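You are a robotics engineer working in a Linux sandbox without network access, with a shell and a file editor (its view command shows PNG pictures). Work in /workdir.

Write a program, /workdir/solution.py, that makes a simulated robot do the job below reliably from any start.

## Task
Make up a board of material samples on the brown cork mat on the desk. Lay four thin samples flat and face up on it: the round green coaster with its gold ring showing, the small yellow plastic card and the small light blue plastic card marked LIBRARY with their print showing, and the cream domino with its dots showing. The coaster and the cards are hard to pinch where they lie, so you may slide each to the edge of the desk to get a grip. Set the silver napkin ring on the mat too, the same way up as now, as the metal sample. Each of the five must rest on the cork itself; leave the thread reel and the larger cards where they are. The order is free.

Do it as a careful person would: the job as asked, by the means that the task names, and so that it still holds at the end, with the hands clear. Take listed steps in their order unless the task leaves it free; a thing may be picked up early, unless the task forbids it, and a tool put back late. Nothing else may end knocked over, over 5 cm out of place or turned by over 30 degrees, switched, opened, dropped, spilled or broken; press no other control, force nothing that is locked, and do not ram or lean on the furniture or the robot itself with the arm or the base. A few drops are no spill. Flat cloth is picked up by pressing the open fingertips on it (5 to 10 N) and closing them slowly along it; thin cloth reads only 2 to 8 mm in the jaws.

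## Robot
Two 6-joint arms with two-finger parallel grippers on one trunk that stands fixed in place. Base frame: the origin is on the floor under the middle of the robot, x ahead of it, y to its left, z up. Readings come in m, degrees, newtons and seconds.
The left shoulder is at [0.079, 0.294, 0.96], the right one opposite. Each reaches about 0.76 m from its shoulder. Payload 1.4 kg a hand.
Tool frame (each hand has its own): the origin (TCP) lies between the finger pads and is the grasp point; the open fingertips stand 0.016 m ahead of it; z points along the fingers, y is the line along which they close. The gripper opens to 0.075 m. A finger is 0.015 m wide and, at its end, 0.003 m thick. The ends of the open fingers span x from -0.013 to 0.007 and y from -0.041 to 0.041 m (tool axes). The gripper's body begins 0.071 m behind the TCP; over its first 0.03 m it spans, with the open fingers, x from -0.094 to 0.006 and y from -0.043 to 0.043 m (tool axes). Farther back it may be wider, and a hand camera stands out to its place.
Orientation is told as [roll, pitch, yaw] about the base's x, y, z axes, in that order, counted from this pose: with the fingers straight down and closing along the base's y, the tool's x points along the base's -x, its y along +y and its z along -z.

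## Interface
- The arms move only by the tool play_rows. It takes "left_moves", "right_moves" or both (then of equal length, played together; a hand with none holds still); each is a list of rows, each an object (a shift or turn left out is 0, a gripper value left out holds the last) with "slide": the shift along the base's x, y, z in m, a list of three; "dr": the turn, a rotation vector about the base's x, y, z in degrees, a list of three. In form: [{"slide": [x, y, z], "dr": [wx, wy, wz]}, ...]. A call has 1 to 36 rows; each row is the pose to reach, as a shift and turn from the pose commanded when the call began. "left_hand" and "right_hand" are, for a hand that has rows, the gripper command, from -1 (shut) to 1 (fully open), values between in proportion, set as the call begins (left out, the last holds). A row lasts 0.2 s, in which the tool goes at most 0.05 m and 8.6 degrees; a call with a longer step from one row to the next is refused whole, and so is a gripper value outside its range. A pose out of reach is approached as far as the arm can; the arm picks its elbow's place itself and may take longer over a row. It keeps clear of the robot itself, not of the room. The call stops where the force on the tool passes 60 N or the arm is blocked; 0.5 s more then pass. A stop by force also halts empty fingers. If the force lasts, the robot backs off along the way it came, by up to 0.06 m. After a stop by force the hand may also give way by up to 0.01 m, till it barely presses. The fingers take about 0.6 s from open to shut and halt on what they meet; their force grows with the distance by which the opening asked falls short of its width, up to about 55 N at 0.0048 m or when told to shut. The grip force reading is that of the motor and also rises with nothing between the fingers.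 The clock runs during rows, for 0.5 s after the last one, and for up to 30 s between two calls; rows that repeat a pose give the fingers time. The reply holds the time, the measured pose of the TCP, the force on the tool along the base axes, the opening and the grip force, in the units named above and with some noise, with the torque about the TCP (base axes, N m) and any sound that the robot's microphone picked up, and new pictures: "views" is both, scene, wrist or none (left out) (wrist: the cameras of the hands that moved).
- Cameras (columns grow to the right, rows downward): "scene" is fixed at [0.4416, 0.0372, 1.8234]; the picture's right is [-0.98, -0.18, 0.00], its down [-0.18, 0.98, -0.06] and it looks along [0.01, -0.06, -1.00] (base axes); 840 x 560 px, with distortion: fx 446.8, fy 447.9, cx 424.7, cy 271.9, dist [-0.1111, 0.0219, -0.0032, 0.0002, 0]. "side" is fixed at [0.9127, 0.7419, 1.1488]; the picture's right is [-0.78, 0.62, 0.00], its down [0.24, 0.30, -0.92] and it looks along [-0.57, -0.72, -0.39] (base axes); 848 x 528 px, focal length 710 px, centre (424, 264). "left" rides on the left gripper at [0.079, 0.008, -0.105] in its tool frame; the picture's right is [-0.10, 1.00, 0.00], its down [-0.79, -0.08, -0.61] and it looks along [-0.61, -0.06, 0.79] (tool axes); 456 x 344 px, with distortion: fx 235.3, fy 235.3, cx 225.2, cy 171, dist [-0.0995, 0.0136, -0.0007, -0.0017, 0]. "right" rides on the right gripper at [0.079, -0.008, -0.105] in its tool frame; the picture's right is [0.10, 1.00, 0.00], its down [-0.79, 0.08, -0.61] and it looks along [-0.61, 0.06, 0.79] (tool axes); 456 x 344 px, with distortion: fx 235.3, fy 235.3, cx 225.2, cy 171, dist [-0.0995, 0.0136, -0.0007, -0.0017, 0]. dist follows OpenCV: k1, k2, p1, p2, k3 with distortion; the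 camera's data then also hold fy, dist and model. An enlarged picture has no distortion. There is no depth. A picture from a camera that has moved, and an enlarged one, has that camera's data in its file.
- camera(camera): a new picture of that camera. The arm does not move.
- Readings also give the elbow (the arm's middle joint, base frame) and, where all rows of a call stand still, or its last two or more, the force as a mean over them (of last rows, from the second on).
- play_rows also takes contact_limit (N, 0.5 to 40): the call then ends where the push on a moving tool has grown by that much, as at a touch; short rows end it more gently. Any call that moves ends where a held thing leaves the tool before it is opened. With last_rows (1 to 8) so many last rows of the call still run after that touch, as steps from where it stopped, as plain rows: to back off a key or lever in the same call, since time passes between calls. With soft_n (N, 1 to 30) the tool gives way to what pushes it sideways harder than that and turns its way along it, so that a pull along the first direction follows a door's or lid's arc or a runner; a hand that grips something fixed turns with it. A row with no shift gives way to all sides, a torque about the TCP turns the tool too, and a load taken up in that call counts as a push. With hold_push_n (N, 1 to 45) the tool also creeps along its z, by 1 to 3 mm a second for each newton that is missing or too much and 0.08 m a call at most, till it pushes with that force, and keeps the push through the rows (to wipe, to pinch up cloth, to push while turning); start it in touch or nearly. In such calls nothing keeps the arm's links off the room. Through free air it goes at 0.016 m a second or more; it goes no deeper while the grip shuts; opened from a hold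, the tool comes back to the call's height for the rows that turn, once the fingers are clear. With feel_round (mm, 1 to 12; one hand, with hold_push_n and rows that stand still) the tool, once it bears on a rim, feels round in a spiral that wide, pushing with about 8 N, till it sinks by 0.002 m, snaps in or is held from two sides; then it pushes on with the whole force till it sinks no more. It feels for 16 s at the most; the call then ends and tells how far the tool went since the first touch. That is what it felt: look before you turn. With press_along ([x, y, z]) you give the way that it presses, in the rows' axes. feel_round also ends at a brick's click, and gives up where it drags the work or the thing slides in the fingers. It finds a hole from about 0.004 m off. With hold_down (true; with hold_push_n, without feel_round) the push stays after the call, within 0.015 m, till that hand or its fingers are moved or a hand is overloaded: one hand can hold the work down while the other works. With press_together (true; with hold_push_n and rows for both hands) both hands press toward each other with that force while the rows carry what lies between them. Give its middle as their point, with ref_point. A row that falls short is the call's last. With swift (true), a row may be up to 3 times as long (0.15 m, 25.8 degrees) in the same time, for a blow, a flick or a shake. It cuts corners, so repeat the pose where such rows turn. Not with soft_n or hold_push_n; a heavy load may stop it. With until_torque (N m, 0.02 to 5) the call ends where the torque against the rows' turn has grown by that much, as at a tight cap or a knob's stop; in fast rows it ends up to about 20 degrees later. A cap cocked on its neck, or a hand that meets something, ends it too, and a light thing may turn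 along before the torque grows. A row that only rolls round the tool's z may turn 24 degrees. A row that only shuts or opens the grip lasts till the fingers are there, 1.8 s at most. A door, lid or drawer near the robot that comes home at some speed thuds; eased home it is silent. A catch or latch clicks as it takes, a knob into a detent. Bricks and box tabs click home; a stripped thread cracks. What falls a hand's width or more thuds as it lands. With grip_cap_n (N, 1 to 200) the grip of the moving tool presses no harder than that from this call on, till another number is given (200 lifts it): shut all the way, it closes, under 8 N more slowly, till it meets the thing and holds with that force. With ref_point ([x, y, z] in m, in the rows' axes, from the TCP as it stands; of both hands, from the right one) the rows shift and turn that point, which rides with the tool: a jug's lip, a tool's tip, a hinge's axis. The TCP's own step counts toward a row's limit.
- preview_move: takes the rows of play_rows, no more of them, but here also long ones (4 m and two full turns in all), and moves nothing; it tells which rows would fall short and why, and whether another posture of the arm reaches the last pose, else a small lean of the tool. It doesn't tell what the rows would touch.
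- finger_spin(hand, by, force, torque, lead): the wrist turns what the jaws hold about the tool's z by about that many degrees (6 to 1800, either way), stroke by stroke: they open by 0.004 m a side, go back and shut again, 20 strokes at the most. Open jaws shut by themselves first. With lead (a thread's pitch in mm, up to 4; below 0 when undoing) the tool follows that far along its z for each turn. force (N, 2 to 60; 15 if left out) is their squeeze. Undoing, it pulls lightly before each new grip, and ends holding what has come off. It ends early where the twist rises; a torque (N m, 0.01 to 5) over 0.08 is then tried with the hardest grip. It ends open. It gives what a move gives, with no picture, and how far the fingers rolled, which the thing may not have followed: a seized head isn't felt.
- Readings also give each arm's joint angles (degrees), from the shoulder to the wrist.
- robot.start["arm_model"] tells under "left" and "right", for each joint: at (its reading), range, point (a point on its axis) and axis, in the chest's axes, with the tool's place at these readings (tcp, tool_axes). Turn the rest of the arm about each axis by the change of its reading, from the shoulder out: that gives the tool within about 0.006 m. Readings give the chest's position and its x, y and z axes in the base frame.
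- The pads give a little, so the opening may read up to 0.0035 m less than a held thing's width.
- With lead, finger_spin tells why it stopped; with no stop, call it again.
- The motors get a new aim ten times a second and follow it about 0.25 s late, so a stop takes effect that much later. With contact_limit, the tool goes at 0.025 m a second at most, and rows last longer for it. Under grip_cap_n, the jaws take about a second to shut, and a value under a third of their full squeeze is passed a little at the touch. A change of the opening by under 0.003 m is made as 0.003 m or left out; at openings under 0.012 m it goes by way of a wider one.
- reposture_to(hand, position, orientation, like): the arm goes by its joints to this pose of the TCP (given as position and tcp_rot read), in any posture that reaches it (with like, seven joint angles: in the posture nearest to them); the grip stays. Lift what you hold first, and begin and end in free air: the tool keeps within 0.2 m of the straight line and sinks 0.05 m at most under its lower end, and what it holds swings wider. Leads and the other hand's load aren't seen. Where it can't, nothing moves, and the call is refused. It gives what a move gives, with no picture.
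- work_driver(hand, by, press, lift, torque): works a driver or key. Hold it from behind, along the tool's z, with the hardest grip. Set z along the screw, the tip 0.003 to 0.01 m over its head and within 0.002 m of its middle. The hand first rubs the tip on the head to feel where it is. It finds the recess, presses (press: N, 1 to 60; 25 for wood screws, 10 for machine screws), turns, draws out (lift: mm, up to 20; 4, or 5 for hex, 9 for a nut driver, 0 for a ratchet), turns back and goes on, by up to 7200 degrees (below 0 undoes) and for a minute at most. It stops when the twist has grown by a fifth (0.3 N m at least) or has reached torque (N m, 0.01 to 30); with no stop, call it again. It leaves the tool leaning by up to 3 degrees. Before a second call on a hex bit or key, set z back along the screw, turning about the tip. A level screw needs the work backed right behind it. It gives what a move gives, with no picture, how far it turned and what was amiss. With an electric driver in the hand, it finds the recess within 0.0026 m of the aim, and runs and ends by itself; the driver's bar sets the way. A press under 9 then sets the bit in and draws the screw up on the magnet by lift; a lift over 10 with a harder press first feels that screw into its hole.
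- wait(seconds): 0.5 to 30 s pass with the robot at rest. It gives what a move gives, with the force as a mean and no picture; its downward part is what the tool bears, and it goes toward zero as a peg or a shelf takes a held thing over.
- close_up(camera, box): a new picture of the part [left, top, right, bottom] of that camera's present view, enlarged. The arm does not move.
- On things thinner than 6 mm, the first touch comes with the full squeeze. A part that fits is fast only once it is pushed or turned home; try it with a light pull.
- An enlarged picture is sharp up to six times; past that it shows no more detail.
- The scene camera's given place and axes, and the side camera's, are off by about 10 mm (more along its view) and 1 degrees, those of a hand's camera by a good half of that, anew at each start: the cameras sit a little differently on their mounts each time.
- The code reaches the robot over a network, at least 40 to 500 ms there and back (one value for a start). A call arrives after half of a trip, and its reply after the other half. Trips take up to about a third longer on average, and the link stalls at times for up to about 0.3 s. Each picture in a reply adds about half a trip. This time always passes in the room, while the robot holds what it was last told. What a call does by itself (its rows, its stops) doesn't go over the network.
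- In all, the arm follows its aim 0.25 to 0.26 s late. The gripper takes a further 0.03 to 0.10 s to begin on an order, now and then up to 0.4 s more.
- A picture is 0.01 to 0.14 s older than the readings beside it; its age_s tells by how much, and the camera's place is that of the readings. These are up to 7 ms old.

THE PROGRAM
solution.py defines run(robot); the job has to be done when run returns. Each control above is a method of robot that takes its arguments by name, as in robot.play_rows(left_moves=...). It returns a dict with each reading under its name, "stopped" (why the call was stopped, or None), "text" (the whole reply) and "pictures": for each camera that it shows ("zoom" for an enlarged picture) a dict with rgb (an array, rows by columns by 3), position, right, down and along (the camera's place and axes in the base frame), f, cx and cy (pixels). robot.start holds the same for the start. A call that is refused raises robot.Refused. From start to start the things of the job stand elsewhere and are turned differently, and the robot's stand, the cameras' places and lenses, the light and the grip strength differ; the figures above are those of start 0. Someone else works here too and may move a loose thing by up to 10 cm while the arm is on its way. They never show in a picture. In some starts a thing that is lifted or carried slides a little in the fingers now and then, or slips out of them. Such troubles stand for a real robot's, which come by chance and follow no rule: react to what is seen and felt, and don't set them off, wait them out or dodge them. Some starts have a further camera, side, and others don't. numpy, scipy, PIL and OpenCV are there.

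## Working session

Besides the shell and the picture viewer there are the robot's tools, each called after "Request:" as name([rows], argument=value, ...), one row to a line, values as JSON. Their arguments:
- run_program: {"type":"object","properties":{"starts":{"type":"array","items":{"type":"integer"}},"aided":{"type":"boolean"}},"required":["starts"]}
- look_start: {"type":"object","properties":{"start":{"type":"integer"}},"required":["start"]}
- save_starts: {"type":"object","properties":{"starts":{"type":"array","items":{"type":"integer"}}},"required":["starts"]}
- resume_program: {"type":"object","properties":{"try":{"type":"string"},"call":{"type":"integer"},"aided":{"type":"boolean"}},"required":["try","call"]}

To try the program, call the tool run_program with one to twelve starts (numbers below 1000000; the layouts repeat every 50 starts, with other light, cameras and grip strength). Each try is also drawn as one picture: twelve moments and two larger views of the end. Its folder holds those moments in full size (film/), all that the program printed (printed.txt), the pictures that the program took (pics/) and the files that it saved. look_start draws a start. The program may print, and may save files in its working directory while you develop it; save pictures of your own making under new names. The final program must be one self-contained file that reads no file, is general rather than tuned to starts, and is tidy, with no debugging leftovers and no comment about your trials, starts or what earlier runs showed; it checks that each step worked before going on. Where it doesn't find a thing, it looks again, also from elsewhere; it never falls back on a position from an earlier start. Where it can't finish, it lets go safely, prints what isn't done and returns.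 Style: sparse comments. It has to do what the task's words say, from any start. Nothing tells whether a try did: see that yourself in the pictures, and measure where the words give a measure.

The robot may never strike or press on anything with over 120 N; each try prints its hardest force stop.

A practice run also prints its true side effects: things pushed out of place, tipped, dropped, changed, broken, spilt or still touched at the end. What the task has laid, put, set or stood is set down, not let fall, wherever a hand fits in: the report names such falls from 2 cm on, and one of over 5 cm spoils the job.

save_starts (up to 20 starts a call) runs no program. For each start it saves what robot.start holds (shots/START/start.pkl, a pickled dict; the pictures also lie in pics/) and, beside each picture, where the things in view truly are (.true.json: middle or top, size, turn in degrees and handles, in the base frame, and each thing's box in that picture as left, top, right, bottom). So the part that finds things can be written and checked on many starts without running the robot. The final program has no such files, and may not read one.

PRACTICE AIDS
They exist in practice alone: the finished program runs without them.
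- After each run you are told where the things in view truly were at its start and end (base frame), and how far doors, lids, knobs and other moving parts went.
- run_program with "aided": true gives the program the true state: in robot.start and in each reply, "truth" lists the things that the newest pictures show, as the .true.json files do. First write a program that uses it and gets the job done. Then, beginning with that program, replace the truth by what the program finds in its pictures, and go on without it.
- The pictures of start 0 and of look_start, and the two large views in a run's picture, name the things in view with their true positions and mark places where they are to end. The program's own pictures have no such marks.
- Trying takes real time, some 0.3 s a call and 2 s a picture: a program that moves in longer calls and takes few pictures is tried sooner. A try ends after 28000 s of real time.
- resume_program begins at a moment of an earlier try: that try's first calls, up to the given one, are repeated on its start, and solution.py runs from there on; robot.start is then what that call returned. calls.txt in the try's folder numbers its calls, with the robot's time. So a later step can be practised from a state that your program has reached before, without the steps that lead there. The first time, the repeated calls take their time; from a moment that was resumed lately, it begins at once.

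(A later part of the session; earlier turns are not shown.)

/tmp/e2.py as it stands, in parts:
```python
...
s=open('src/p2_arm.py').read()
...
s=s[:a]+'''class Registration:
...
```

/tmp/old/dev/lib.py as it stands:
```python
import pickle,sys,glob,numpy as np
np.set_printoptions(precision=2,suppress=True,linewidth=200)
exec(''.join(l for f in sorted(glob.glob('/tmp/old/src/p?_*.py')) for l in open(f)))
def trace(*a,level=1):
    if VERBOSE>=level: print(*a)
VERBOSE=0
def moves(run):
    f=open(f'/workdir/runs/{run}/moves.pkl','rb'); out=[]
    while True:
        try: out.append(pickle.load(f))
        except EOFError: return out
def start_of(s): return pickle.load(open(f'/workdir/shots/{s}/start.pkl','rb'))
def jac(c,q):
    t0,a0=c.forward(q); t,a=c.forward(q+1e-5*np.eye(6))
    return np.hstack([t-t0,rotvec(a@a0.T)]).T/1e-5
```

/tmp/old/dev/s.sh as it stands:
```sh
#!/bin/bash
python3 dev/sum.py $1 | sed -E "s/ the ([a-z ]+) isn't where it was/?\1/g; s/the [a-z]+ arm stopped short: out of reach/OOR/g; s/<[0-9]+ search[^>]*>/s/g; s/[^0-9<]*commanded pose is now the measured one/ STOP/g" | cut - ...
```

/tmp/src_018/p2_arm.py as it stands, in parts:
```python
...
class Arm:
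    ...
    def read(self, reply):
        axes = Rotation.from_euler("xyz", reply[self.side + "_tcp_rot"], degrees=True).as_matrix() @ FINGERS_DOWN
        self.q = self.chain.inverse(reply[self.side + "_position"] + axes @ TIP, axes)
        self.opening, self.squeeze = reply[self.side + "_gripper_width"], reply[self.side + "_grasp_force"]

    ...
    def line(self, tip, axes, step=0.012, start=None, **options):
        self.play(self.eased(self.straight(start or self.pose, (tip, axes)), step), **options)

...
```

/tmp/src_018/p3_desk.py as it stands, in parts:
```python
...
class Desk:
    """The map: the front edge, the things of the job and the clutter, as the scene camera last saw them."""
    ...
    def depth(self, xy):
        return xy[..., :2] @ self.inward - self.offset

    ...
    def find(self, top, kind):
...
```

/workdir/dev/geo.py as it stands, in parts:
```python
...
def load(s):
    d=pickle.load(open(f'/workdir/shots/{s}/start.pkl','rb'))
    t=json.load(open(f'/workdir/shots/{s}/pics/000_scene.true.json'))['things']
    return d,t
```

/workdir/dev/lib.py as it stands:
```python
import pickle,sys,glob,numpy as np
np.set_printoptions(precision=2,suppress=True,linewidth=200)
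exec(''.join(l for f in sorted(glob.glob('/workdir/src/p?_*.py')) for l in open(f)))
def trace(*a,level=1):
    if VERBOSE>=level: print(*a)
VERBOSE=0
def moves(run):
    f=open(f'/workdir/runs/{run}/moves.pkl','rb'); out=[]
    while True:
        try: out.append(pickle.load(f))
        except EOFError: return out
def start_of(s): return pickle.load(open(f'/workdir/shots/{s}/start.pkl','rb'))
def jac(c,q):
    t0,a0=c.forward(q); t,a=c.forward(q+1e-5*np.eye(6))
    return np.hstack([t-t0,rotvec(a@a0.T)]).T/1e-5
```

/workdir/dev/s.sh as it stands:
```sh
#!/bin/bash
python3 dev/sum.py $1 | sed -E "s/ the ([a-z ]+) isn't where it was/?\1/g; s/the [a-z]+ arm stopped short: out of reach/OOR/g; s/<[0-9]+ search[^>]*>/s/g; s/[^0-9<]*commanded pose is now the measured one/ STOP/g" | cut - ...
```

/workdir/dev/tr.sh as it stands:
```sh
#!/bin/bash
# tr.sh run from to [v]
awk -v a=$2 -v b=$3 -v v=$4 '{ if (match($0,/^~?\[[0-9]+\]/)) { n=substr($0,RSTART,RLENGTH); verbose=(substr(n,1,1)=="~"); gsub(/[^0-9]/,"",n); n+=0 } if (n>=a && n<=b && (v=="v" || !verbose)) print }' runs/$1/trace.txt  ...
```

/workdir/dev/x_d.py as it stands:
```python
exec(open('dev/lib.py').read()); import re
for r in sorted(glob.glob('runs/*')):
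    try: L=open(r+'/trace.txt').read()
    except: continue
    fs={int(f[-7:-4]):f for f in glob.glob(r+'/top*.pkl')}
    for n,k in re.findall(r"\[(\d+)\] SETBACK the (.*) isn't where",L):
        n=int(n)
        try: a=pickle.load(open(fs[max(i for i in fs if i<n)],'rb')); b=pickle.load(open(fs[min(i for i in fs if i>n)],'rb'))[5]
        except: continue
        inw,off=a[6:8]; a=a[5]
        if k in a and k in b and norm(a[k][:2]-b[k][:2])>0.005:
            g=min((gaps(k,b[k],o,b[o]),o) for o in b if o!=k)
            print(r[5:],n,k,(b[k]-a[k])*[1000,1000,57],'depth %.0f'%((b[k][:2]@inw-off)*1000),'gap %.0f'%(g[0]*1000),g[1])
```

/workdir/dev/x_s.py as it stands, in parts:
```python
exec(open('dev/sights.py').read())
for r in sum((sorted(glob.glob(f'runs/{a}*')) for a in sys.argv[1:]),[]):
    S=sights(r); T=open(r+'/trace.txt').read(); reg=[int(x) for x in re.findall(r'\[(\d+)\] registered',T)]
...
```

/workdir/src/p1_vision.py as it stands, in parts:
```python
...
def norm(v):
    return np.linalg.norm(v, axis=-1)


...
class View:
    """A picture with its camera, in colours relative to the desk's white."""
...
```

Request:
run_program(starts=[54,55,56,57,58,59,60,61,62,63,64,65], aided=true)

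```text
start 54: the program ran to its end; ended at 519 s after 274 calls; force stops 0; side effects: none; picture: runs/019_start54/film.png
truly, at the start (base frame, m): coaster middle [0.526, -0.172, 0.731], turned -173.0 degrees; cork mat middle [0.581, 0.099, 0.731], turned 95.0 degrees; expired card middle [0.477, -0.352, 0.728], turned -84.0 degrees; expired card middle [0.608, 0.334, 0.728], turned 76.0 degrees; domino middle [0.682, -0.073, 0.732], turned 61.0 degrees; napkin ring middle [0.472, 0.386, 0.742], turned 153.0 degrees; rechargeable battery middle [0.712, 0.352, 0.752], turned -88.0 degrees; thread reel middle [0.661, -0.24, 0.75], turned -178.0 degrees; label printer power button middle [0.747, -0.037, 0.76], slid to -0.0 (shut 0.0, open 0.002)
truly, at the end (base frame, m): coaster middle [0.62, 0.035, 0.738], turned -120.0 degrees; cork mat middle [0.582, 0.099, 0.731], turned 95.0 degrees; expired card middle [0.528, 0.159, 0.735], turned -83.0 degrees; expired card middle [0.611, 0.19, 0.735], turned 1.0 degrees; domino middle [0.538, 0.059, 0.739], turned 68.0 degrees; napkin ring middle [0.605, 0.127, 0.749], turned 140.0 degrees
truly, parts that move: label printer power button slides from 0 (shut) to 2 (open) mm: -0 at the start, -0 to -0 on the way, -0 at the end; battery tester test button slides from 0 (shut) to 2 (open) mm: -0 at the start, -0 to -0 on the way, -0 at the end; label printer z key slides from 0 (shut) to 2 (open) mm: -0 at the start, -0 to -0 on the way, -0 at the end; label printer clear button slides from 0 (shut) to 2 (open) mm: -0 at the start, -0 to -0 on the way, -0 at the end; label printer x key slides from 0 (shut) to 2 (open) mm: -0 at the start, -0 to -0 on the way, -0 at the end; label printer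 c key slides from 0 (shut) to 2 (open) mm: -0 at the start, -0 to -0 on the way, -0 at the end; label printer v key slides from 0 (shut) to 2 (open) mm: -0 at the start, -0 to -0 on the way, -0 at the end; label printer b key slides from 0 (shut) to 2 (open) mm: -0 at the start, -0 to -0 on the way, -0 at the end

start 55: the program ran to its end; ended at 443 s after 238 calls; force stops 0; side effects: none; picture: runs/019_start55/film.png
truly, at the start (base frame, m): coaster middle [0.467, -0.263, 0.742], turned 167.0 degrees; cork mat middle [0.566, -0.035, 0.742], turned -97.0 degrees; expired card middle [0.474, -0.377, 0.739], turned 6.0 degrees; expired card middle [0.541, 0.265, 0.739], turned -110.0 degrees; domino middle [0.622, -0.217, 0.743], turned -97.0 degrees; napkin ring middle [0.509, 0.166, 0.753], turned 21.0 degrees; rechargeable battery middle [0.72, 0.192, 0.763], turned -97.0 degrees; rechargeable battery middle [0.726, 0.242, 0.763], turned -97.0 degrees; thread reel middle [0.578, -0.385, 0.761], turned 173.0 degrees; rechargeable battery middle [0.765, 0.187, 0.763], turned -97.0 degrees; mobile phone middle [0.762, 0.067, 0.743], turned -97.0 degrees; rechargeable battery middle [0.771, 0.237, 0.763], turned -97.0 degrees
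truly, at the end (base frame, m): coaster middle [0.527, -0.095, 0.749], turned 169.0 degrees; cork mat middle [0.566, -0.035, 0.742], turned -97.0 degrees; expired card middle [0.525, 0.038, 0.746], turned 79.0 degrees; expired card middle [0.613, 0.044, 0.746], turned 174.0 degrees; domino middle [0.611, -0.119, 0.75], turned -97.0 degrees; napkin ring middle [0.59, -0.024, 0.76], turned 9.0 degrees; thread reel middle [0.578, -0.385, 0.761], turned 173.0 degrees
truly, parts that move: label printer power button slides from 0 (shut) to 2 (open) mm: -0 at the start, -0 to -0 on the way, -0 at the end; label printer z key slides from 0 (shut) to 2 (open) mm: -0 at the start, -0 to -0 on the way, -0 at the end; battery tester test button slides from 0 (shut) to 2 (open) mm: -0 at the start, -0 to -0 on the way, -0 at the end; label printer clear button slides from 0 (shut) to 2 (open) mm: -0 at the start, -0 to -0 on the way, -0 at the end; label printer x key slides from 0 (shut) to 2 (open) mm: -0 at the start, -0 to -0 on the way, -0 at the end; label printer c key slides from 0 (shut) to 2 (open) mm: -0 at the start, -0 to -0 on the way, -0 at the end; label printer v key slides from 0 (shut) to 2 (open) mm: -0 at the start, -0 to -0 on the way, -0 at the end; label printer b key slides from 0 (shut) to 2 (open) mm: -0 at the start, -0 to -0 on the way, -0 at the end

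start 56: the program ran to its end; ended at 514 s after 273 calls; force stops 0; side effects: none; picture: runs/019_start56/film.png
truly, at the start (base frame, m): coaster middle [0.545, -0.137, 0.728], turned -178.0 degrees; cork mat middle [0.585, 0.112, 0.729], turned -60.0 degrees; expired card middle [0.627, -0.293, 0.726], turned -153.0 degrees; expired card middle [0.524, 0.37, 0.726], turned -118.0 degrees; domino middle [0.674, -0.079, 0.729], turned -159.0 degrees; napkin ring middle [0.69, 0.401, 0.739], turned 102.0 degrees
truly, at the end (base frame, m): coaster middle [0.523, 0.16, 0.735], turned -124.0 degrees; cork mat middle [0.585, 0.112, 0.729], turned -60.0 degrees; expired card middle [0.596, 0.015, 0.733], turned -150.0 degrees; expired card middle [0.606, 0.122, 0.733], turned -136.0 degrees; domino middle [0.553, 0.058, 0.736], turned -151.0 degrees; napkin ring middle [0.665, 0.067, 0.746], turned 75.0 degrees
truly, parts that move: battery tester test button slides from 0 (shut) to 2 (open) mm: -0 at the start, -0 to -0 on the way, -0 at the end; laminator power switch turns from 0 (shut) to 20 (open) degrees: -0 at the start, -0 to -0 on the way, -0 at the end; label printer power button slides from 0 (shut) to 2 (open) mm: -0 at the start, -0 to -0 on the way, -0 at the end; label printer clear button slides from 0 (shut) to 2 (open) mm: -0 at the start, -0 to -0 on the way, -0 at the end; label printer z key slides from 0 (shut) to 2 (open) mm: -0 at the start, -0 to -0 on the way, -0 at the end; label printer x key slides from 0 (shut) to 2 (open) mm: -0 at the start, -0 to -0 on the way, -0 at the end; label printer c key slides from 0 (shut) to 2 (open) mm: -0 at the start, -0 to -0 on the way, -0 at the end; label printer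 v key slides from 0 (shut) to 2 (open) mm: -0 at the start, -0 to -0 on the way, -0 at the end
Looking again: the coaster isn't where it was.
Looking again: the yellow card isn't where it was.

start 57: the program ran to its end; ended at 540 s after 287 calls; force stops 0; side effects: none; picture: runs/019_start57/film.png
truly, at the start (base frame, m): coaster middle [0.527, -0.173, 0.731], turned -178.0 degrees; cork mat middle [0.571, 0.004, 0.732], turned -4.0 degrees; expired card middle [0.552, -0.301, 0.729], turned 44.0 degrees; expired card middle [0.625, 0.235, 0.729], turned -166.0 degrees; domino middle [0.724, -0.204, 0.732], turned 65.0 degrees; napkin ring middle [0.588, 0.321, 0.742], turned -64.0 degrees
truly, at the end (base frame, m): coaster middle [0.647, -0.036, 0.738], turned -150.0 degrees; cork mat middle [0.572, 0.001, 0.732], turned -3.0 degrees; expired card middle [0.545, 0.045, 0.736], turned 78.0 degrees; expired card middle [0.525, -0.042, 0.736], turned 169.0 degrees; domino middle [0.48, 0.05, 0.739], turned 82.0 degrees; napkin ring middle [0.622, 0.052, 0.749], turned -89.0 degrees
truly, parts that move: label printer power button slides from 0 (shut) to 2 (open) mm: -0 at the start, -0 to -0 on the way, -0 at the end; label printer z key slides from 0 (shut) to 2 (open) mm: -0 at the start, -0 to -0 on the way, -0 at the end; label printer x key slides from 0 (shut) to 2 (open) mm: -0 at the start, -0 to -0 on the way, -0 at the end; battery tester test button slides from 0 (shut) to 2 (open) mm: -0 at the start, -0 to -0 on the way, -0 at the end; label printer clear button slides from 0 (shut) to 2 (open) mm: -0 at the start, -0 to -0 on the way, -0 at the end; label printer c key slides from 0 (shut) to 2 (open)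 mm: -0 at the start, -0 to -0 on the way, -0 at the end; label printer print button slides from 0 (shut) to 2 (open) mm: -0 at the start, -0 to -0 on the way, -0 at the end; label printer v key slides from 0 (shut) to 2 (open) mm: -0 at the start, -0 to -0 on the way, -0 at the end

start 58: the program ran to its end; ended at 537 s after 243 calls; force stops 0; side effects: none; picture: runs/019_start58/film.png
truly, at the start (base frame, m): coaster middle [0.53, -0.2, 0.743], turned -52.0 degrees; cork mat middle [0.547, 0.036, 0.743], turned 90.0 degrees; expired card middle [0.521, -0.431, 0.74], turned -93.0 degrees; expired card middle [0.556, 0.264, 0.74], turned -100.0 degrees; domino middle [0.708, -0.028, 0.744], turned 104.0 degrees; napkin ring middle [0.602, 0.36, 0.754], turned 161.0 degrees
truly, at the end (base frame, m): coaster middle [0.527, -0.025, 0.75], turned -52.0 degrees; cork mat middle [0.547, 0.036, 0.743], turned 90.0 degrees; expired card middle [0.59, 0.101, 0.747], turned -82.0 degrees; expired card middle [0.511, 0.096, 0.747], turned -92.0 degrees; domino middle [0.614, -0.053, 0.751], turned 90.0 degrees; napkin ring middle [0.603, 0.017, 0.761], turned 131.0 degrees
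truly, parts that move: label printer power button slides from 0 (shut) to 2 (open) mm: -0 at the start, -0 to -0 on the way, -0 at the end; label printer clear button slides from 0 (shut) to 2 (open) mm: -0 at the start, -0 to -0 on the way, -0 at the end; label printer z key slides from 0 (shut) to 2 (open) mm: -0 at the start, -0 to -0 on the way, -0 at the end; battery tester test button slides from 0 (shut) to 2 (open) mm: -0 at the start, -0 to -0 on the way, -0 at the end; label printer print button slides from 0 (shut) to 2 (open) mm: -0 at the start, -0 to -0 on the way, -0 at the end; label printer b key slides from 0 (shut) to 2 (open) mm: -0 at the start, -0 to -0 on the way, -0 at the end; label printer n key slides from 0 (shut) to 2 (open) mm: -0 at the start, -0 to -0 on the way, -0 at the end; label printer v key slides from 0 (shut) to 2 (open) mm: -0 at the start, -0 to -0 on the way, -0 at the end

start 59: the program ran to its end; ended at 513 s after 260 calls; force stops 0; side effects: none; picture: runs/019_start59/film.png
truly, at the start (base frame, m): coaster middle [0.485, -0.171, 0.739], turned -135.0 degrees; cork mat middle [0.55, 0.077, 0.739], turned 94.0 degrees; expired card middle [0.549, -0.315, 0.736], turned 29.0 degrees; expired card middle [0.494, 0.375, 0.736], turned 132.0 degrees; domino middle [0.67, -0.118, 0.74], turned -97.0 degrees; napkin ring middle [0.538, 0.276, 0.75], turned 157.0 degrees
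truly, at the end (base frame, m): coaster middle [0.584, 0.021, 0.746], turned -101.0 degrees; cork mat middle [0.551, 0.079, 0.739], turned 94.0 degrees; expired card middle [0.495, 0.143, 0.743], turned 97.0 degrees; expired card middle [0.577, 0.144, 0.743], turned 97.0 degrees; domino middle [0.5, -0.012, 0.747], turned -90.0 degrees; napkin ring middle [0.498, 0.058, 0.757], turned 156.0 degrees
truly, parts that move: label printer power button slides from 0 (shut) to 2 (open) mm: -0 at the start, -0 to -0 on the way, -0 at the end; label printer z key slides from 0 (shut) to 2 (open) mm: -0 at the start, -0 to -0 on the way, -0 at the end; label printer x key slides from 0 (shut) to 2 (open) mm: -0 at the start, -0 to -0 on the way, -0 at the end; battery tester test button slides from 0 (shut) to 2 (open) mm: -0 at the start, -0 to -0 on the way, -0 at the end; label printer clear button slides from 0 (shut) to 2 (open) mm: -0 at the start, -0 to -0 on the way, -0 at the end; label printer print button slides from 0 (shut) to 2 (open) mm: -0 at the start, -0 to -0 on the way, -0 at the end; label printer c key slides from 0 (shut) to 2 (open) mm: -0 at the start, -0 to -0 on the way, -0 at the end; label printer v key slides from 0 (shut) to 2 (open) mm: -0 at the start, -0 to -0 on the way, -0 at the end
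Looking again: the yellow card isn't where it was.

start 60: the program ran to its end; ended at 564 s after 280 calls; force stops 0; side effects: none; picture: runs/019_start60/film.png
truly, at the start (base frame, m): coaster middle [0.584, -0.21, 0.745], turned -42.0 degrees; cork mat middle [0.604, 0.042, 0.746], turned 96.0 degrees; expired card middle [0.59, -0.336, 0.743], turned -48.0 degrees; expired card middle [0.512, 0.304, 0.743], turned -95.0 degrees; domino middle [0.699, -0.141, 0.746], turned 26.0 degrees; napkin ring middle [0.654, 0.407, 0.756], turned -157.0 degrees
truly, at the end (base frame, m): coaster middle [0.644, -0.018, 0.752], turned -11.0 degrees; cork mat middle [0.604, 0.042, 0.746], turned 96.0 degrees; expired card middle [0.56, 0.13, 0.75], turned 5.0 degrees; expired card middle [0.585, 0.063, 0.75], turned -169.0 degrees; domino middle [0.559, -0.026, 0.753], turned 82.0 degrees; napkin ring middle [0.648, 0.139, 0.763], turned -176.0 degrees
truly, parts that move: label printer power button slides from 0 (shut) to 2 (open) mm: -0 at the start, -0 to -0 on the way, -0 at the end; label printer z key slides from 0 (shut) to 2 (open) mm: -0 at the start, -0 to -0 on the way, -0 at the end; label printer x key slides from 0 (shut) to 2 (open) mm: -0 at the start, -0 to -0 on the way, -0 at the end; label printer clear button slides from 0 (shut) to 2 (open) mm: -0 at the start, -0 to -0 on the way, -0 at the end; label printer c key slides from 0 (shut) to 2 (open) mm: -0 at the start, -0 to -0 on the way, -0 at the end; label printer a key slides from 0 (shut) to 2 (open) mm: -0 at the start, -0 to -0 on the way, -0 at the end; label printer s key slides from 0 (shut) to 2 (open) mm: -0 at the start, -0 to -0 on the way, -0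 at the end; label printer v key slides from 0 (shut) to 2 (open) mm: -0 at the start, -0 to -0 on the way, -0 at the end

start 61: the program ran to its end; ended at 443 s after 226 calls; force stops 0; side effects: none; picture: runs/019_start61/film.png
truly, at the start (base frame, m): coaster middle [0.411, -0.316, 0.732], turned 158.0 degrees; cork mat middle [0.505, 0.03, 0.733], turned -18.0 degrees; expired card middle [0.442, -0.425, 0.73], turned 16.0 degrees; expired card middle [0.526, 0.353, 0.73], turned 26.0 degrees; domino middle [0.592, -0.178, 0.733], turned -73.0 degrees; napkin ring middle [0.617, 0.333, 0.743], turned -86.0 degrees; thread reel middle [0.574, -0.344, 0.752], turned 173.0 degrees
truly, at the end (base frame, m): coaster middle [0.463, 0.061, 0.739], turned -166.0 degrees; cork mat middle [0.52, 0.021, 0.733], turned -13.0 degrees; expired card middle [0.591, -0.033, 0.737], turned 73.0 degrees; expired card middle [0.597, 0.056, 0.737], turned -6.0 degrees; domino middle [0.433, -0.014, 0.74], turned -23.0 degrees; napkin ring middle [0.517, -0.022, 0.75], turned -108.0 degrees; thread reel middle [0.574, -0.344, 0.752], turned 173.0 degrees
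truly, parts that move: label printer power button slides from 0 (shut) to 2 (open) mm: -0 at the start, -0 to -0 on the way, -0 at the end; label printer z key slides from 0 (shut) to 2 (open) mm: -0 at the start, -0 to -0 on the way, -0 at the end; label printer clear button slides from 0 (shut) to 2 (open) mm: -0 at the start, -0 to -0 on the way, -0 at the end; label printer x key slides from 0 (shut) to 2 (open) mm: -0 at the start, -0 to -0 on the way, -0 at the end; label printer c key slides from 0 (shut) to 2 (open) mm: -0 at the start, -0 to -0 on the way, -0 at the end; label printer v key slides from 0 (shut) to 2 (open) mm: -0 at the start, -0 to -0 on the way, -0 at the end; label printer a key slides from 0 (shut) to 2 (open) mm: -0 at the start, -0 to -0 on the way, -0 at the end; battery tester test button slides from 0 (shut) to 2 (open) mm: -0 at the start, -0 to -0 on the way, -0 at the end

start 62: the program ran to its end; ended at 438 s after 244 calls; force stops 0; side effects: none; picture: runs/019_start62/film.png
truly, at the start (base frame, m): coaster middle [0.544, -0.228, 0.743], turned -74.0 degrees; cork mat middle [0.578, 0.051, 0.743], turned -81.0 degrees; expired card middle [0.522, -0.361, 0.74], turned 22.0 degrees; expired card middle [0.545, 0.284, 0.74], turned -61.0 degrees; domino middle [0.684, -0.244, 0.744], turned -7.0 degrees; napkin ring middle [0.702, 0.234, 0.754], turned 178.0 degrees
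truly, at the end (base frame, m): coaster middle [0.608, -0.012, 0.75], turned -42.0 degrees; cork mat middle [0.578, 0.051, 0.743], turned -81.0 degrees; expired card middle [0.539, 0.062, 0.747], turned 24.0 degrees; expired card middle [0.614, 0.124, 0.747], turned -80.0 degrees; domino middle [0.532, -0.033, 0.751], turned 90.0 degrees; napkin ring middle [0.509, 0.133, 0.761], turned 176.0 degrees
truly, parts that move: label printer power button slides from 0 (shut) to 2 (open) mm: -0 at the start, -0 to -0 on the way, -0 at the end; battery tester test button slides from 0 (shut) to 2 (open) mm: -0 at the start, -0 to -0 on the way, -0 at the end; label printer clear button slides from 0 (shut) to 2 (open) mm: -0 at the start, -0 to -0 on the way, -0 at the end; label printer z key slides from 0 (shut) to 2 (open) mm: -0 at the start, -0 to -0 on the way, -0 at the end; label printer x key slides from 0 (shut) to 2 (open) mm: -0 at the start, -0 to -0 on the way, -0 at the end; label printer c key slides from 0 (shut) to 2 (open) mm: -0 at the start, -0 to -0 on the way, -0 at the end; label printer v key slides from 0 (shut) to 2 (open) mm: -0 at the start, -0 to -0 on the way, -0 at the end; label printer print button slides from 0 (shut) to 2 (open) mm: -0 at the start, -0 to -0 on the way, -0 at the end

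start 63: the program ran to its end; ended at 484 s after 250 calls; force stops 0; side effects: none; picture: runs/019_start63/film.png
truly, at the start (base frame, m): coaster middle [0.487, -0.21, 0.735], turned -98.0 degrees; cork mat middle [0.542, 0.013, 0.736], turned -180.0 degrees; expired card middle [0.453, -0.373, 0.733], turned -177.0 degrees; expired card middle [0.531, 0.283, 0.733], turned 164.0 degrees; domino middle [0.644, -0.136, 0.736], turned 155.0 degrees; napkin ring middle [0.637, 0.329, 0.746], turned 27.0 degrees; thread reel middle [0.618, -0.284, 0.755], turned 177.0 degrees; lesson bill middle [0.7, -0.589, 0.733], turned -99.0 degrees
truly, at the end (base frame, m): coaster middle [0.484, -0.021, 0.742], turned -86.0 degrees; cork mat middle [0.543, 0.013, 0.736], turned -180.0 degrees; expired card middle [0.604, -0.027, 0.74], turned 178.0 degrees; expired card middle [0.47, 0.065, 0.74], turned 179.0 degrees; domino middle [0.561, 0.051, 0.743], turned -166.0 degrees; napkin ring middle [0.627, 0.061, 0.753], turned -2.0 degrees
truly, parts that move: label printer power button slides from 0 (shut) to 2 (open) mm: -0 at the start, -0 to -0 on the way, -0 at the end; label printer z key slides from 0 (shut) to 2 (open) mm: -0 at the start, -0 to -0 on the way, -0 at the end; label printer x key slides from 0 (shut) to 2 (open) mm: -0 at the start, -0 to -0 on the way, -0 at the end; label printer clear button slides from 0 (shut) to 2 (open) mm: -0 at the start, -0 to -0 on the way, -0 at the end; label printer c key slides from 0 (shut) to 2 (open) mm: -0 at the start, -0 to -0 on the way, -0 at the end; label printer print button slides from 0 (shut) to 2 (open) mm: -0 at the start, -0 to -0 on the way, -0 at the end; label printer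 v key slides from 0 (shut) to 2 (open) mm: -0 at the start, -0 to -0 on the way, -0 at the end; label printer b key slides from 0 (shut) to 2 (open) mm: -0 at the start, -0 to -0 on the way, -0 at the end
Looking again: the ring isn't where it was.
Not done: the ring isn't in place on the mat.

start 64: the program ran to its end; ended at 427 s after 225 calls; force stops 0; side effects: none; picture: runs/019_start64/film.png
truly, at the start (base frame, m): coaster middle [0.479, -0.086, 0.731], turned -178.0 degrees; cork mat middle [0.518, 0.091, 0.731], turned -175.0 degrees; expired card middle [0.602, -0.336, 0.728], turned -15.0 degrees; expired card middle [0.488, 0.418, 0.728], turned -22.0 degrees; domino middle [0.612, -0.094, 0.732], turned -5.0 degrees; napkin ring middle [0.512, 0.279, 0.742], turned 117.0 degrees
truly, at the end (base frame, m): coaster middle [0.5, 0.119, 0.738], turned -136.0 degrees; cork mat middle [0.518, 0.094, 0.731], turned -175.0 degrees; expired card middle [0.596, 0.045, 0.735], turned 8.0 degrees; expired card middle [0.59, 0.14, 0.735], turned -79.0 degrees; domino middle [0.506, 0.03, 0.739], turned 0.0 degrees; napkin ring middle [0.437, 0.039, 0.749], turned 114.0 degrees
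truly, parts that move: label printer power button slides from 0 (shut) to 2 (open) mm: -0 at the start, -0 to -0 on the way, -0 at the end; label printer z key slides from 0 (shut) to 2 (open) mm: -0 at the start, -0 to -0 on the way, -0 at the end; label printer x key slides from 0 (shut) to 2 (open) mm: -0 at the start, -0 to -0 on the way, -0 at the end; label printer a key slides from 0 (shut) to 2 (open) mm: -0 at the start, -0 to -0 on the way, -0 at the end; label printer clear button slides from 0 (shut) to 2 (open) mm: -0 at the start, -0 to -0 on the way, -0 at the end; label printer c key slides from 0 (shut) to 2 (open) mm: -0 at the start, -0 to -0 on the way, -0 at the end; battery tester test button slides from 0 (shut) to 2 (open) mm: -0 at the start, -0 to -0 on the way, -0 at the end; label printer v key slides from 0 (shut) to 2 (open) mm: -0 at the start, -0 to -0 on the way, -0 at the end

start 65: the program ran to its end; ended at 403 s after 225 calls; force stops 0; side effects: none; picture: runs/019_start65/film.png
truly, at the start (base frame, m): coaster middle [0.532, -0.206, 0.73], turned 160.0 degrees; cork mat middle [0.593, 0.035, 0.731], turned -67.0 degrees; expired card middle [0.517, -0.423, 0.728], turned -177.0 degrees; expired card middle [0.554, 0.325, 0.728], turned -40.0 degrees; domino middle [0.62, -0.164, 0.731], turned 85.0 degrees; napkin ring middle [0.729, 0.313, 0.741], turned -76.0 degrees; thread reel middle [0.675, -0.342, 0.75], turned 176.0 degrees
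truly, at the end (base frame, m): coaster middle [0.55, 0.089, 0.737], turned -166.0 degrees; cork mat middle [0.593, 0.036, 0.731], turned -67.0 degrees; expired card middle [0.6, -0.057, 0.735], turned -151.0 degrees; expired card middle [0.653, 0.012, 0.735], turned -50.0 degrees; domino middle [0.545, -0.005, 0.738], turned 113.0 degrees; napkin ring middle [0.611, 0.145, 0.748], turned -68.0 degrees
truly, parts that move: label printer power button slides from 0 (shut) to 2 (open) mm: -0 at the start, -0 to -0 on the way, -0 at the end; label printer clear button slides from 0 (shut) to 2 (open) mm: -0 at the start, -0 to -0 on the way, -0 at the end; label printer z key slides from 0 (shut) to 2 (open) mm: -0 at the start, -0 to -0 on the way, -0 at the end; label printer x key slides from 0 (shut) to 2 (open) mm: -0 at the start, -0 to -0 on the way, -0 at the end; label printer c key slides from 0 (shut) to 2 (open) mm: -0 at the start, -0 to -0 on the way, -0 at the end; label printer v key slides from 0 (shut) to 2 (open) mm: -0 at the start, -0 to -0 on the way, -0 at the end; label printer a key slides from 0 (shut) to 2 (open) mm: -0 at the start, -0 to -0 on the way, -0 at the end; battery tester test button slides from 0 (shut) to 2 (open) mm: -0 at the start, -0 to -0 on the way, -0 at the end
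Looking again: the domino wasn't caught squarely.
```

```bash
cd /workdir && dev/s.sh 019; python3 dev/rel.py 019; python3 dev/x_d.py | grep ^019; echo $(grep "TRUE cork" runs/019_start61/trace.txt | sed -E 's/ +TRUE cork mat//; s/, 0\.7[0-9]+\)/)/; s/\.0 0$//'); dev/tr.sh 019_start63 190 260 | grep "survey\|SETB\|NO STEP\|GRASP\|SET \|there\|TRUE nap" | cut -c1-250
```

```text
54 [274] cpu 45.77 n=5 border=11 gap=13 sC pC sY pY sB pB sD gD gR
55 [238] cpu 40.52 n=5 border=15 gap=13 sC pC sY pY sB pB gD gR
56 [273] cpu 50.1 n=5 border=11 gap=9 sC <63 ?coaster> sC pC sY <115 ?yellow card> sY sY pY sB pB gD gR
57 [287] cpu 48.93 n=5 border=3 gap=21 sC pC sY pY sB sB sB pB sD sD sD gD gR
58 [243] cpu 42.49 n=5 border=15 gap=15 sC pC sY pY sB pB sD gD gR
59 [260] cpu 49.42 n=5 border=15 gap=21 sC pC sY <100 ?yellow card> sY sY sY pY sB pB gD gR
60 [280] cpu 47.56 n=5 border=9 gap=13 sC pC sY sY pY sB pB gD gR
61 [226] cpu 43.09 n=5 border=12 gap=15 sC pC sY pY sB pB gD gR
62 [244] cpu 43.24 n=5 border=9 gap=15 sC pC sY sY pY sB pB gD gR
63 [250] cpu 47.65 n=5 border=-79 gap=9 sC pC sY pY sB pB gD gR <232 NO STEP ring left> gR <239 ?ring> <245 NO STEP ring left> <250 NO STEP ring left>
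64 [225] cpu 40.18 n=5 border=8 gap=17 sC pC sY pY sB pB gD gR
65 [225] cpu 38.59 n=5 border=9 gap=11 sC pC sY pY sB pB gD <179  the domino wasn't caught squarely> gD gR
54 c+6-1(-1 h20 r-3) y+4-6(+1 h12 r5) b+1+4(-1 h22 r-6) d-2-5 r-3+0
55 c-2+1(-4 h20 r-2) y+0+2(+2 h21 r-5) b+1+1(+2 h22 r-3) d+2+4 r+3-1
56 c+8-5(+1 h20 r-2) y-3-3(-2 h21 r2) b-1+4(-3 h21 r-10) d-1-0 r-0-2
57 c+17+3(+11 h20 r-2) y+1+9(+1 h22 r-10) b+5+1(+5 h20 r-5) d-1-1 r-1+0
58 c+5+0(+4 h20 r2) y+2+1(+0 h20 r1) b+3-0(+0 h20 r1) d+5-2 r+2-1
59 c-1-0(+0 h20 r-2) y-4-0(-4 h22 r-2) b-10-6(-3 h22 r5) d+2+2 r-0+2
60 c+8-3(+4 h20 r1) y+7+3(+3 h21 r1) b-1+5(-1 h21 r-8) d+1-3 r+0+1
61 c-4-4(-7 h19 r-2) y+2+2(-1 h21 r-6) b-3-6(-3 h22 r4) d+0+0 r-1+0
62 c-12+2(-6 h20 r5) y-7+1(-4 h19 r0) b+5+0(-2 h22 r2) d+0+0 r-3+5
63 c+7+0(+7 h19 r1) y+2+1(+2 h21 r3) b-4+1(+0 h11 r357) d+1+2 r+28+128
64 c-1-2(-2 h20 r-5) y+8+1(+0 h22 r4) b-10+3(-5 h19 r2) d-4+1 r-2+1
65 c+11+1(+8 h20 r-1) y+5-6(+6 h21 r9) b+9-8(+9 h20 r10) d+3+1 r-1-2
019_start56 63 coaster [ 12.64 -75.77   0.  ] depth 70 gap 28 yellow card
019_start59 100 yellow card [73.21 67.9   0.83] depth 197 gap 28 reel
019_start63 239 ring [ 89.73 439.04   0.  ] depth 290 gap 43 mat
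[1] (0.505, 0.03) -18 [73] (0.506, 0.031) -18 [74] (0.506, 0.031) -18.0 6 [75] (0.505, 0.031) -18.0 9 [76] (0.522, 0.02) -12 [199] (0.52, 0.02) -13 [221] (0.52, 0.021) -13
[191] there? domino [ 0.3987 -0.1507]
[197] there? mat [ 0.0435 -0.0149]
[198] SET domino [0.5678 0.0541 0.2618] 50.0 [ 37.62 -25.42 49.29 29.05 -13.04 17.1 ]
[209] survey [ 0.9992 -0.0404] 0.4151 mat:0.551,0.018,1 ring:0.640,0.336,0 reel:0.632,-0.278,0 coaster:0.492,-0.016,45 yellow card:0.613,-0.021,179 blue card:0.477,0.068,0 domino:0.568,0.056,14
[209] GRASP ring left 0.045 52.0 -0.7139 [ 2.68 -26.62 52.21 29.8 0.98 -1.42]
[211] there? ring [-2. 0.]
[213] there? ring [-3. 0.]
[215] TRUE napkin ring (0.637, 0.327, 0.746) 26.0 1
[216] TRUE napkin ring (0.635, 0.328, 0.757) 26.0 1
[217] TRUE napkin ring (0.627, 0.063, 0.759) -2.0 1
[218] there? mat [ 0.1427 -0.0835]
[219] SET ring [ 0.6335 0.0676 -0.4974] 52.0 [-22.11 -17.29 30.9 41.42 -1.69 1.24]
[220] TRUE napkin ring (0.626, 0.063, 0.756) -2.0 1
[222] TRUE napkin ring (0.629, 0.06, 0.759) -2.0 1
[223] TRUE napkin ring (0.627, 0.061, 0.753) -2.0 1
[224] TRUE napkin ring (0.627, 0.061, 0.753) -2.0 0
[232] survey [ 0.9992 -0.0404] 0.4151 mat:0.551,0.018,1 reel:0.632,-0.278,0 coaster:0.492,-0.016,45 yellow card:0.614,-0.021,-1 blue card:0.477,0.068,0 domino:0.568,0.056,14 ring:0.713,0.172,0
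[232] NO STEP ring left
[237] survey [ 0.9992 -0.0404] 0.4151 mat:0.551,0.018,1 reel:0.632,-0.278,0 coaster:0.492,-0.016,45 yellow card:0.614,-0.021,-1 blue card:0.477,0.068,0 domino:0.568,0.056,14 ring:0.623,-0.267,0
[237] GRASP ring right 0.045 44.0 -1.08 [ 9.7 -31.71 64.12 26.34 -33.36 40.72]
[239] there? ring None
[239] SETBACK the ring isn't where it was
[245] survey [ 0.9992 -0.0404] 0.4151 mat:0.551,0.018,1 reel:0.632,-0.278,0 coaster:0.492,-0.016,45 yellow card:0.614,-0.021,-1 blue card:0.477,0.068,0 domino:0.568,0.056,14 ring:0.713,0.172,0
[245] NO STEP ring left
[250] survey [ 0.9992 -0.0404] 0.4151 mat:0.551,0.018,1 reel:0.632,-0.278,0 coaster:0.492,-0.016,45 yellow card:0.614,-0.021,-1 blue card:0.477,0.068,0 domino:0.568,0.056,14 ring:0.715,0.172,0
[250] NO STEP ring left
```

```bash
cd /workdir && grep "^~\[23[27]\] ring?" runs/019_start63/trace.txt | awk '$(NF-3)>0.42' ; python3 -c "
exec(open('dev/lib.py').read())
im=cv2.imdecode(pickle.load(open('runs/019_start63/top232.pkl','rb'))[0],1)[...,::-1]
cv2.imwrite('view/m.png',cv2.resize(im[130:350,500:1060],None,fx=2,fy=2))"
```

```text
~[232] ring? [0.7158 0.207 ] 0.5669 0.1012 0.2257 0.3998
~[232] ring? [0.7129 0.1716] 0.5716 0.0577 0.2471 0.4309
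~[232] ring? [0.7337 0.3489] 0.5634 0.0202 0.5698 0.7123
~[232] ring? [ 0.6231 -0.2665] 0.562 0.0293 0.567 0.8621
~[232] ring? [0.7297 0.2996] 0.5302 0.0325 0.5852 0.7333
~[232] ring? [0.7287 0.0125] 0.4306 0.0109 0.8482 0.7986
~[232] ring? [0.7801 0.347 ] 0.5412 0.0375 0.531 0.5749
~[232] ring? [0.6349 0.0669] 0.8255 0.3005 0.2181 0.5242
~[232] ring? [ 0.6505 -0.0505] 0.5818 0.4349 0.5496 0.6625
~[232] ring? [0.6485 0.1021] 0.6509 0.3662 0.4704 0.5919
~[232] ring? [0.7722 0.3167] 0.4663 0.0565 0.54 0.6396
~[232] ring? [ 0.6183 -0.0514] 0.6159 0.4746 0.5581 0.6636
~[232] ring? [0.77   0.4664] 0.4236 0.0605 0.841 0.9432
~[232] ring? [ 0.6534 -0.0273] 0.4577 0.4175 0.629 0.7036
~[232] ring? [ 0.7237 -0.2517] 0.4772 0.8256 0.5505 0.5952
~[232] ring? [ 0.7179 -0.0604] 0.5518 0.2112 0.5318 0.6051
~[232] ring? [ 0.7356 -0.1639] 0.6623 0.8919 0.3472 0.4806
~[232] ring? [0.4819 0.0368] 0.4674 0.2097 0.4266 0.5358
~[232] ring? [0.77   0.4438] 0.4905 0.0595 0.8902 0.9124
~[232] ring? [ 0.7594 -0.5359] 0.4457 0.0177 0.8583 0.8748
~[232] ring? [ 0.7376 -0.096 ] 0.5211 0.8644 0.4678 0.5016
~[232] ring? [ 0.4341 -0.0564] 0.5759 0.5483 0.5458 0.6366
~[232] ring? [ 0.711  -0.2467] 0.5752 0.4369 0.5942 0.6195
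~[232] ring? [ 0.7277 -0.4164] 0.4206 0.0575 0.8629 0.8962
~[232] ring? [ 0.7277 -0.3544] 0.5131 0.0457 0.8413 0.8376
~[232] ring? [ 0.7365 -0.5891] 0.4522 0.0193 0.9351 0.9155
~[232] ring? [ 0.7762 -0.0968] 0.6981 0.4454 0.3569 0.3068
~[237] ring? [0.7148 0.208 ] 0.5644 0.0887 0.2394 0.446
~[237] ring? [0.7149 0.1716] 0.5683 0.1067 0.2174 0.3809
~[237] ring? [0.7347 0.3509] 0.562 0.0234 0.5154 0.7136
~[237] ring? [ 0.6231 -0.2675] 0.569 0.0301 0.5502 0.8648
~[237] ring? [0.7297 0.2996] 0.5331 0.0404 0.5871 0.7341
~[237] ring? [0.7287 0.0125] 0.4267 0.0118 0.849 0.7998
~[237] ring? [0.7801 0.347 ] 0.5387 0.0401 0.5329 0.5752
~[237] ring? [0.6349 0.0669] 0.8245 0.302 0.2179 0.5251
~[237] ring? [ 0.6515 -0.0495] 0.5811 0.3616 0.5603 0.6696
~[237] ring? [0.6485 0.1011] 0.6541 0.4605 0.4672 0.5666
~[237] ring? [0.7722 0.3167] 0.4721 0.0581 0.5396 0.6404
~[237] ring? [ 0.6182 -0.0514] 0.624 0.4795 0.5582 0.665
~[237] ring? [0.783  0.4634] 0.423 0.0321 0.7901 0.9011
~[237] ring? [ 0.6534 -0.0273] 0.4594 0.4227 0.6303 0.7045
~[237] ring? [ 0.7227 -0.2517] 0.4777 0.7904 0.5867 0.5869
~[237] ring? [ 0.485  -0.0525] 0.4227 0.2117 0.3542 0.4602
~[237] ring? [ 0.7179 -0.0604] 0.5568 0.2197 0.5335 0.6061
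~[237] ring? [ 0.7356 -0.1639] 0.6632 0.8935 0.3478 0.4815
~[237] ring? [0.4819 0.0368] 0.472 0.2044 0.4281 0.5363
~[237] ring? [0.77   0.4438] 0.4988 0.0562 0.8904 0.914
~[237] ring? [ 0.7594 -0.5359] 0.4374 0.0224 0.8599 0.8753
~[237] ring? [0.5301 0.0807] 0.4633 0.6937 0.5515 0.6326
~[237] ring? [ 0.7376 -0.096 ] 0.521 0.8679 0.4685 0.5024
~[237] ring? [ 0.4341 -0.0564] 0.5776 0.5509 0.5464 0.638
~[237] ring? [ 0.711  -0.2457] 0.5752 0.4763 0.5943 0.6037
~[237] ring? [ 0.7247 -0.3554] 0.5182 0.0856 0.8925 0.8418
~[237] ring? [ 0.7762 -0.0968] 0.6986 0.4619 0.3561 0.3075
~[237] ring? [ 0.7365 -0.5891] 0.4582 0.0224 0.9369 0.9165
```

View /workdir/view/m.png

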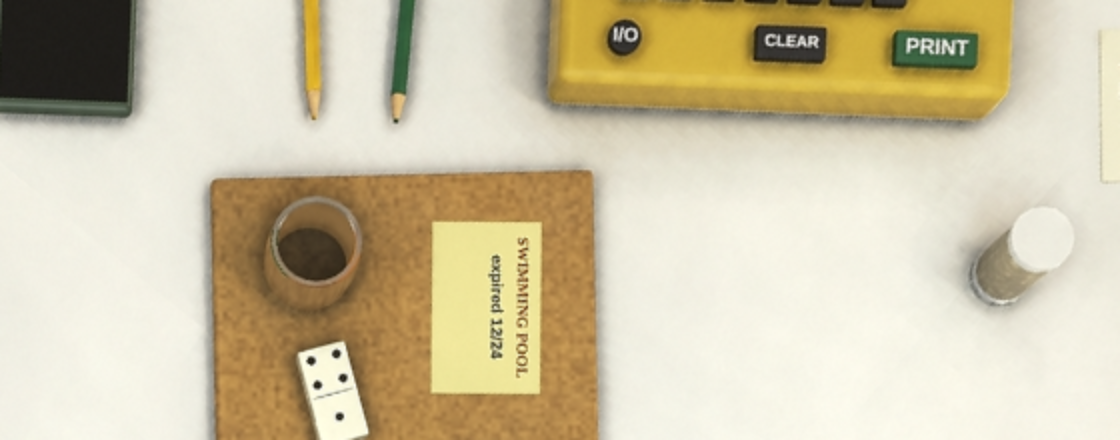

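```bash
cd /workdir && cat > dev/t_ring.py <<'E'
exec(open('dev/lib.py').read())
S=[]
def trace(*a,level=1):
    if a[0]=='ring?': S.append(a[1:])
T=[];F=[]
for r in sum((sorted(glob.glob(f'runs/{a}*')) for a in sys.argv[1:]),[]):
    fs=sorted(glob.glob(r+'/top*.pkl'))
    for f in fs[:1]+fs[-1:]:
        im,o,a,m,w,things,inw,off,truth=pickle.load(open(f,'rb'))
        d=Desk.__new__(Desk); d.top=View(cv2.imdecode(im,1),o,a,m,white=w); d.things,d.outlines,d.inward,d.offset=things,{},inw,off
        S.clear(); p=d.find(d.top,'ring')
        tr=[l for l in open(r+'/trace.txt') if 'TRUE napkin' in l]
        if not tr: continue
        t=np.array(eval(tr[0 if f==fs[0] else -1].split('ring')[1].split(')')[0]+')'))[:2]
        near=[s for s in S if norm(s[0]-t)<0.035]
        if near: b=max(near,key=lambda s:s[1]); T.append((*b[1:],f[5:])); t=b[0]
        else: print('no candidate',f)
        if p is None or norm(p[:2]-t)>0.003: print('WRONG',f,p,t)
        F+=[(*s[1:],f[5:],s[0],d.depth(s[0])) for s in S if norm(s[0]-t)>0.03]
pickle.dump((T,F),open('/tmp/ring.pkl','wb'))
fmt=lambda x:' '.join(f'{v:.2f}' if isinstance(v,(float,np.floating)) else str(v) for v in x)
print(len(T)); [print('T',fmt(x)) for x in sorted(T)[:8]]; [print('F',fmt(x)) for x in sorted(F,key=lambda x:-x[0])[:8]]
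import matplotlib; matplotlib.use('Agg'); import matplotlib.pyplot as P
E
sed -i '$d' dev/t_ring.py; python3 dev/t_ring.py 009 010 014 016 017 018 019; python3 - <<'E'
import pickle,numpy as np,cv2
T,F=pickle.load(open('/tmp/ring.pkl','rb'))
im=np.full((400,1200,3),255,np.uint8)
for L,c in((F,(0,0,255)),(T,(0,160,0))):
    for x in L:
        for k,v in enumerate((x[1],x[2],x[3]-x[2]+0.3)): cv2.circle(im,(int(k*400+np.clip(v,0,1)*390),int(400-(x[0]-0.4)/0.6*400)),2,c,-1)
for s in(.5,.6,.7,.8,.9): cv2.line(im,(0,int(400-(s-.4)/.6*400)),(1200,int(400-(s-.4)/.6*400)),(200,200,200))
cv2.imwrite('view/m.png',im)
E
```

```text
WRONG runs/009_start9/top006.pkl [0.54 0.27 0.  ] [0.55 0.27]
no candidate runs/010_start12/top788.pkl
WRONG runs/010_start12/top788.pkl [ 0.66 -0.31  0.  ] [0.4  0.42]
WRONG runs/019_start63/top250.pkl [0.71 0.17 0.  ] [0.63 0.07]
119
T 0.77 0.04 0.47 0.72 016_start36/top006.pkl
T 0.77 0.05 0.75 0.56 009_start9/top006.pkl
T 0.77 0.03 0.42 0.71 018_start53/top007.pkl
T 0.77 0.02 0.38 0.67 019_start65/top007.pkl
T 0.78 0.11 0.21 0.49 010_start17/top235.pkl
T 0.78 0.04 0.48 0.72 014_start36/top006.pkl
T 0.79 0.01 0.37 0.65 014_start18/top008.pkl
T 0.79 0.06 0.38 0.58 014_start34/top007.pkl
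F 0.76 0.20 0.34 0.38 017_start31/top281.pkl [ 0.75 -0.23] 0.35
F 0.75 0.60 0.40 0.40 019_start62/top244.pkl [ 0.81 -0.21] 0.36
F 0.75 0.82 0.48 0.45 017_start25/top007.pkl [ 0.76 -0.06] 0.35
F 0.75 0.51 0.43 0.41 014_start29/top292.pkl [ 0.82 -0.04] 0.35
F 0.75 0.80 0.48 0.45 017_start25/top276.pkl [ 0.76 -0.06] 0.35
F 0.74 0.65 0.40 0.40 019_start62/top244.pkl [ 0.81 -0.15] 0.36
F 0.74 0.52 0.37 0.45 009_start7/top366.pkl [ 0.83 -0.2 ] 0.36
F 0.74 0.06 0.58 0.68 016_start34/top260.pkl [ 0.56 -0.01] 0.15
```

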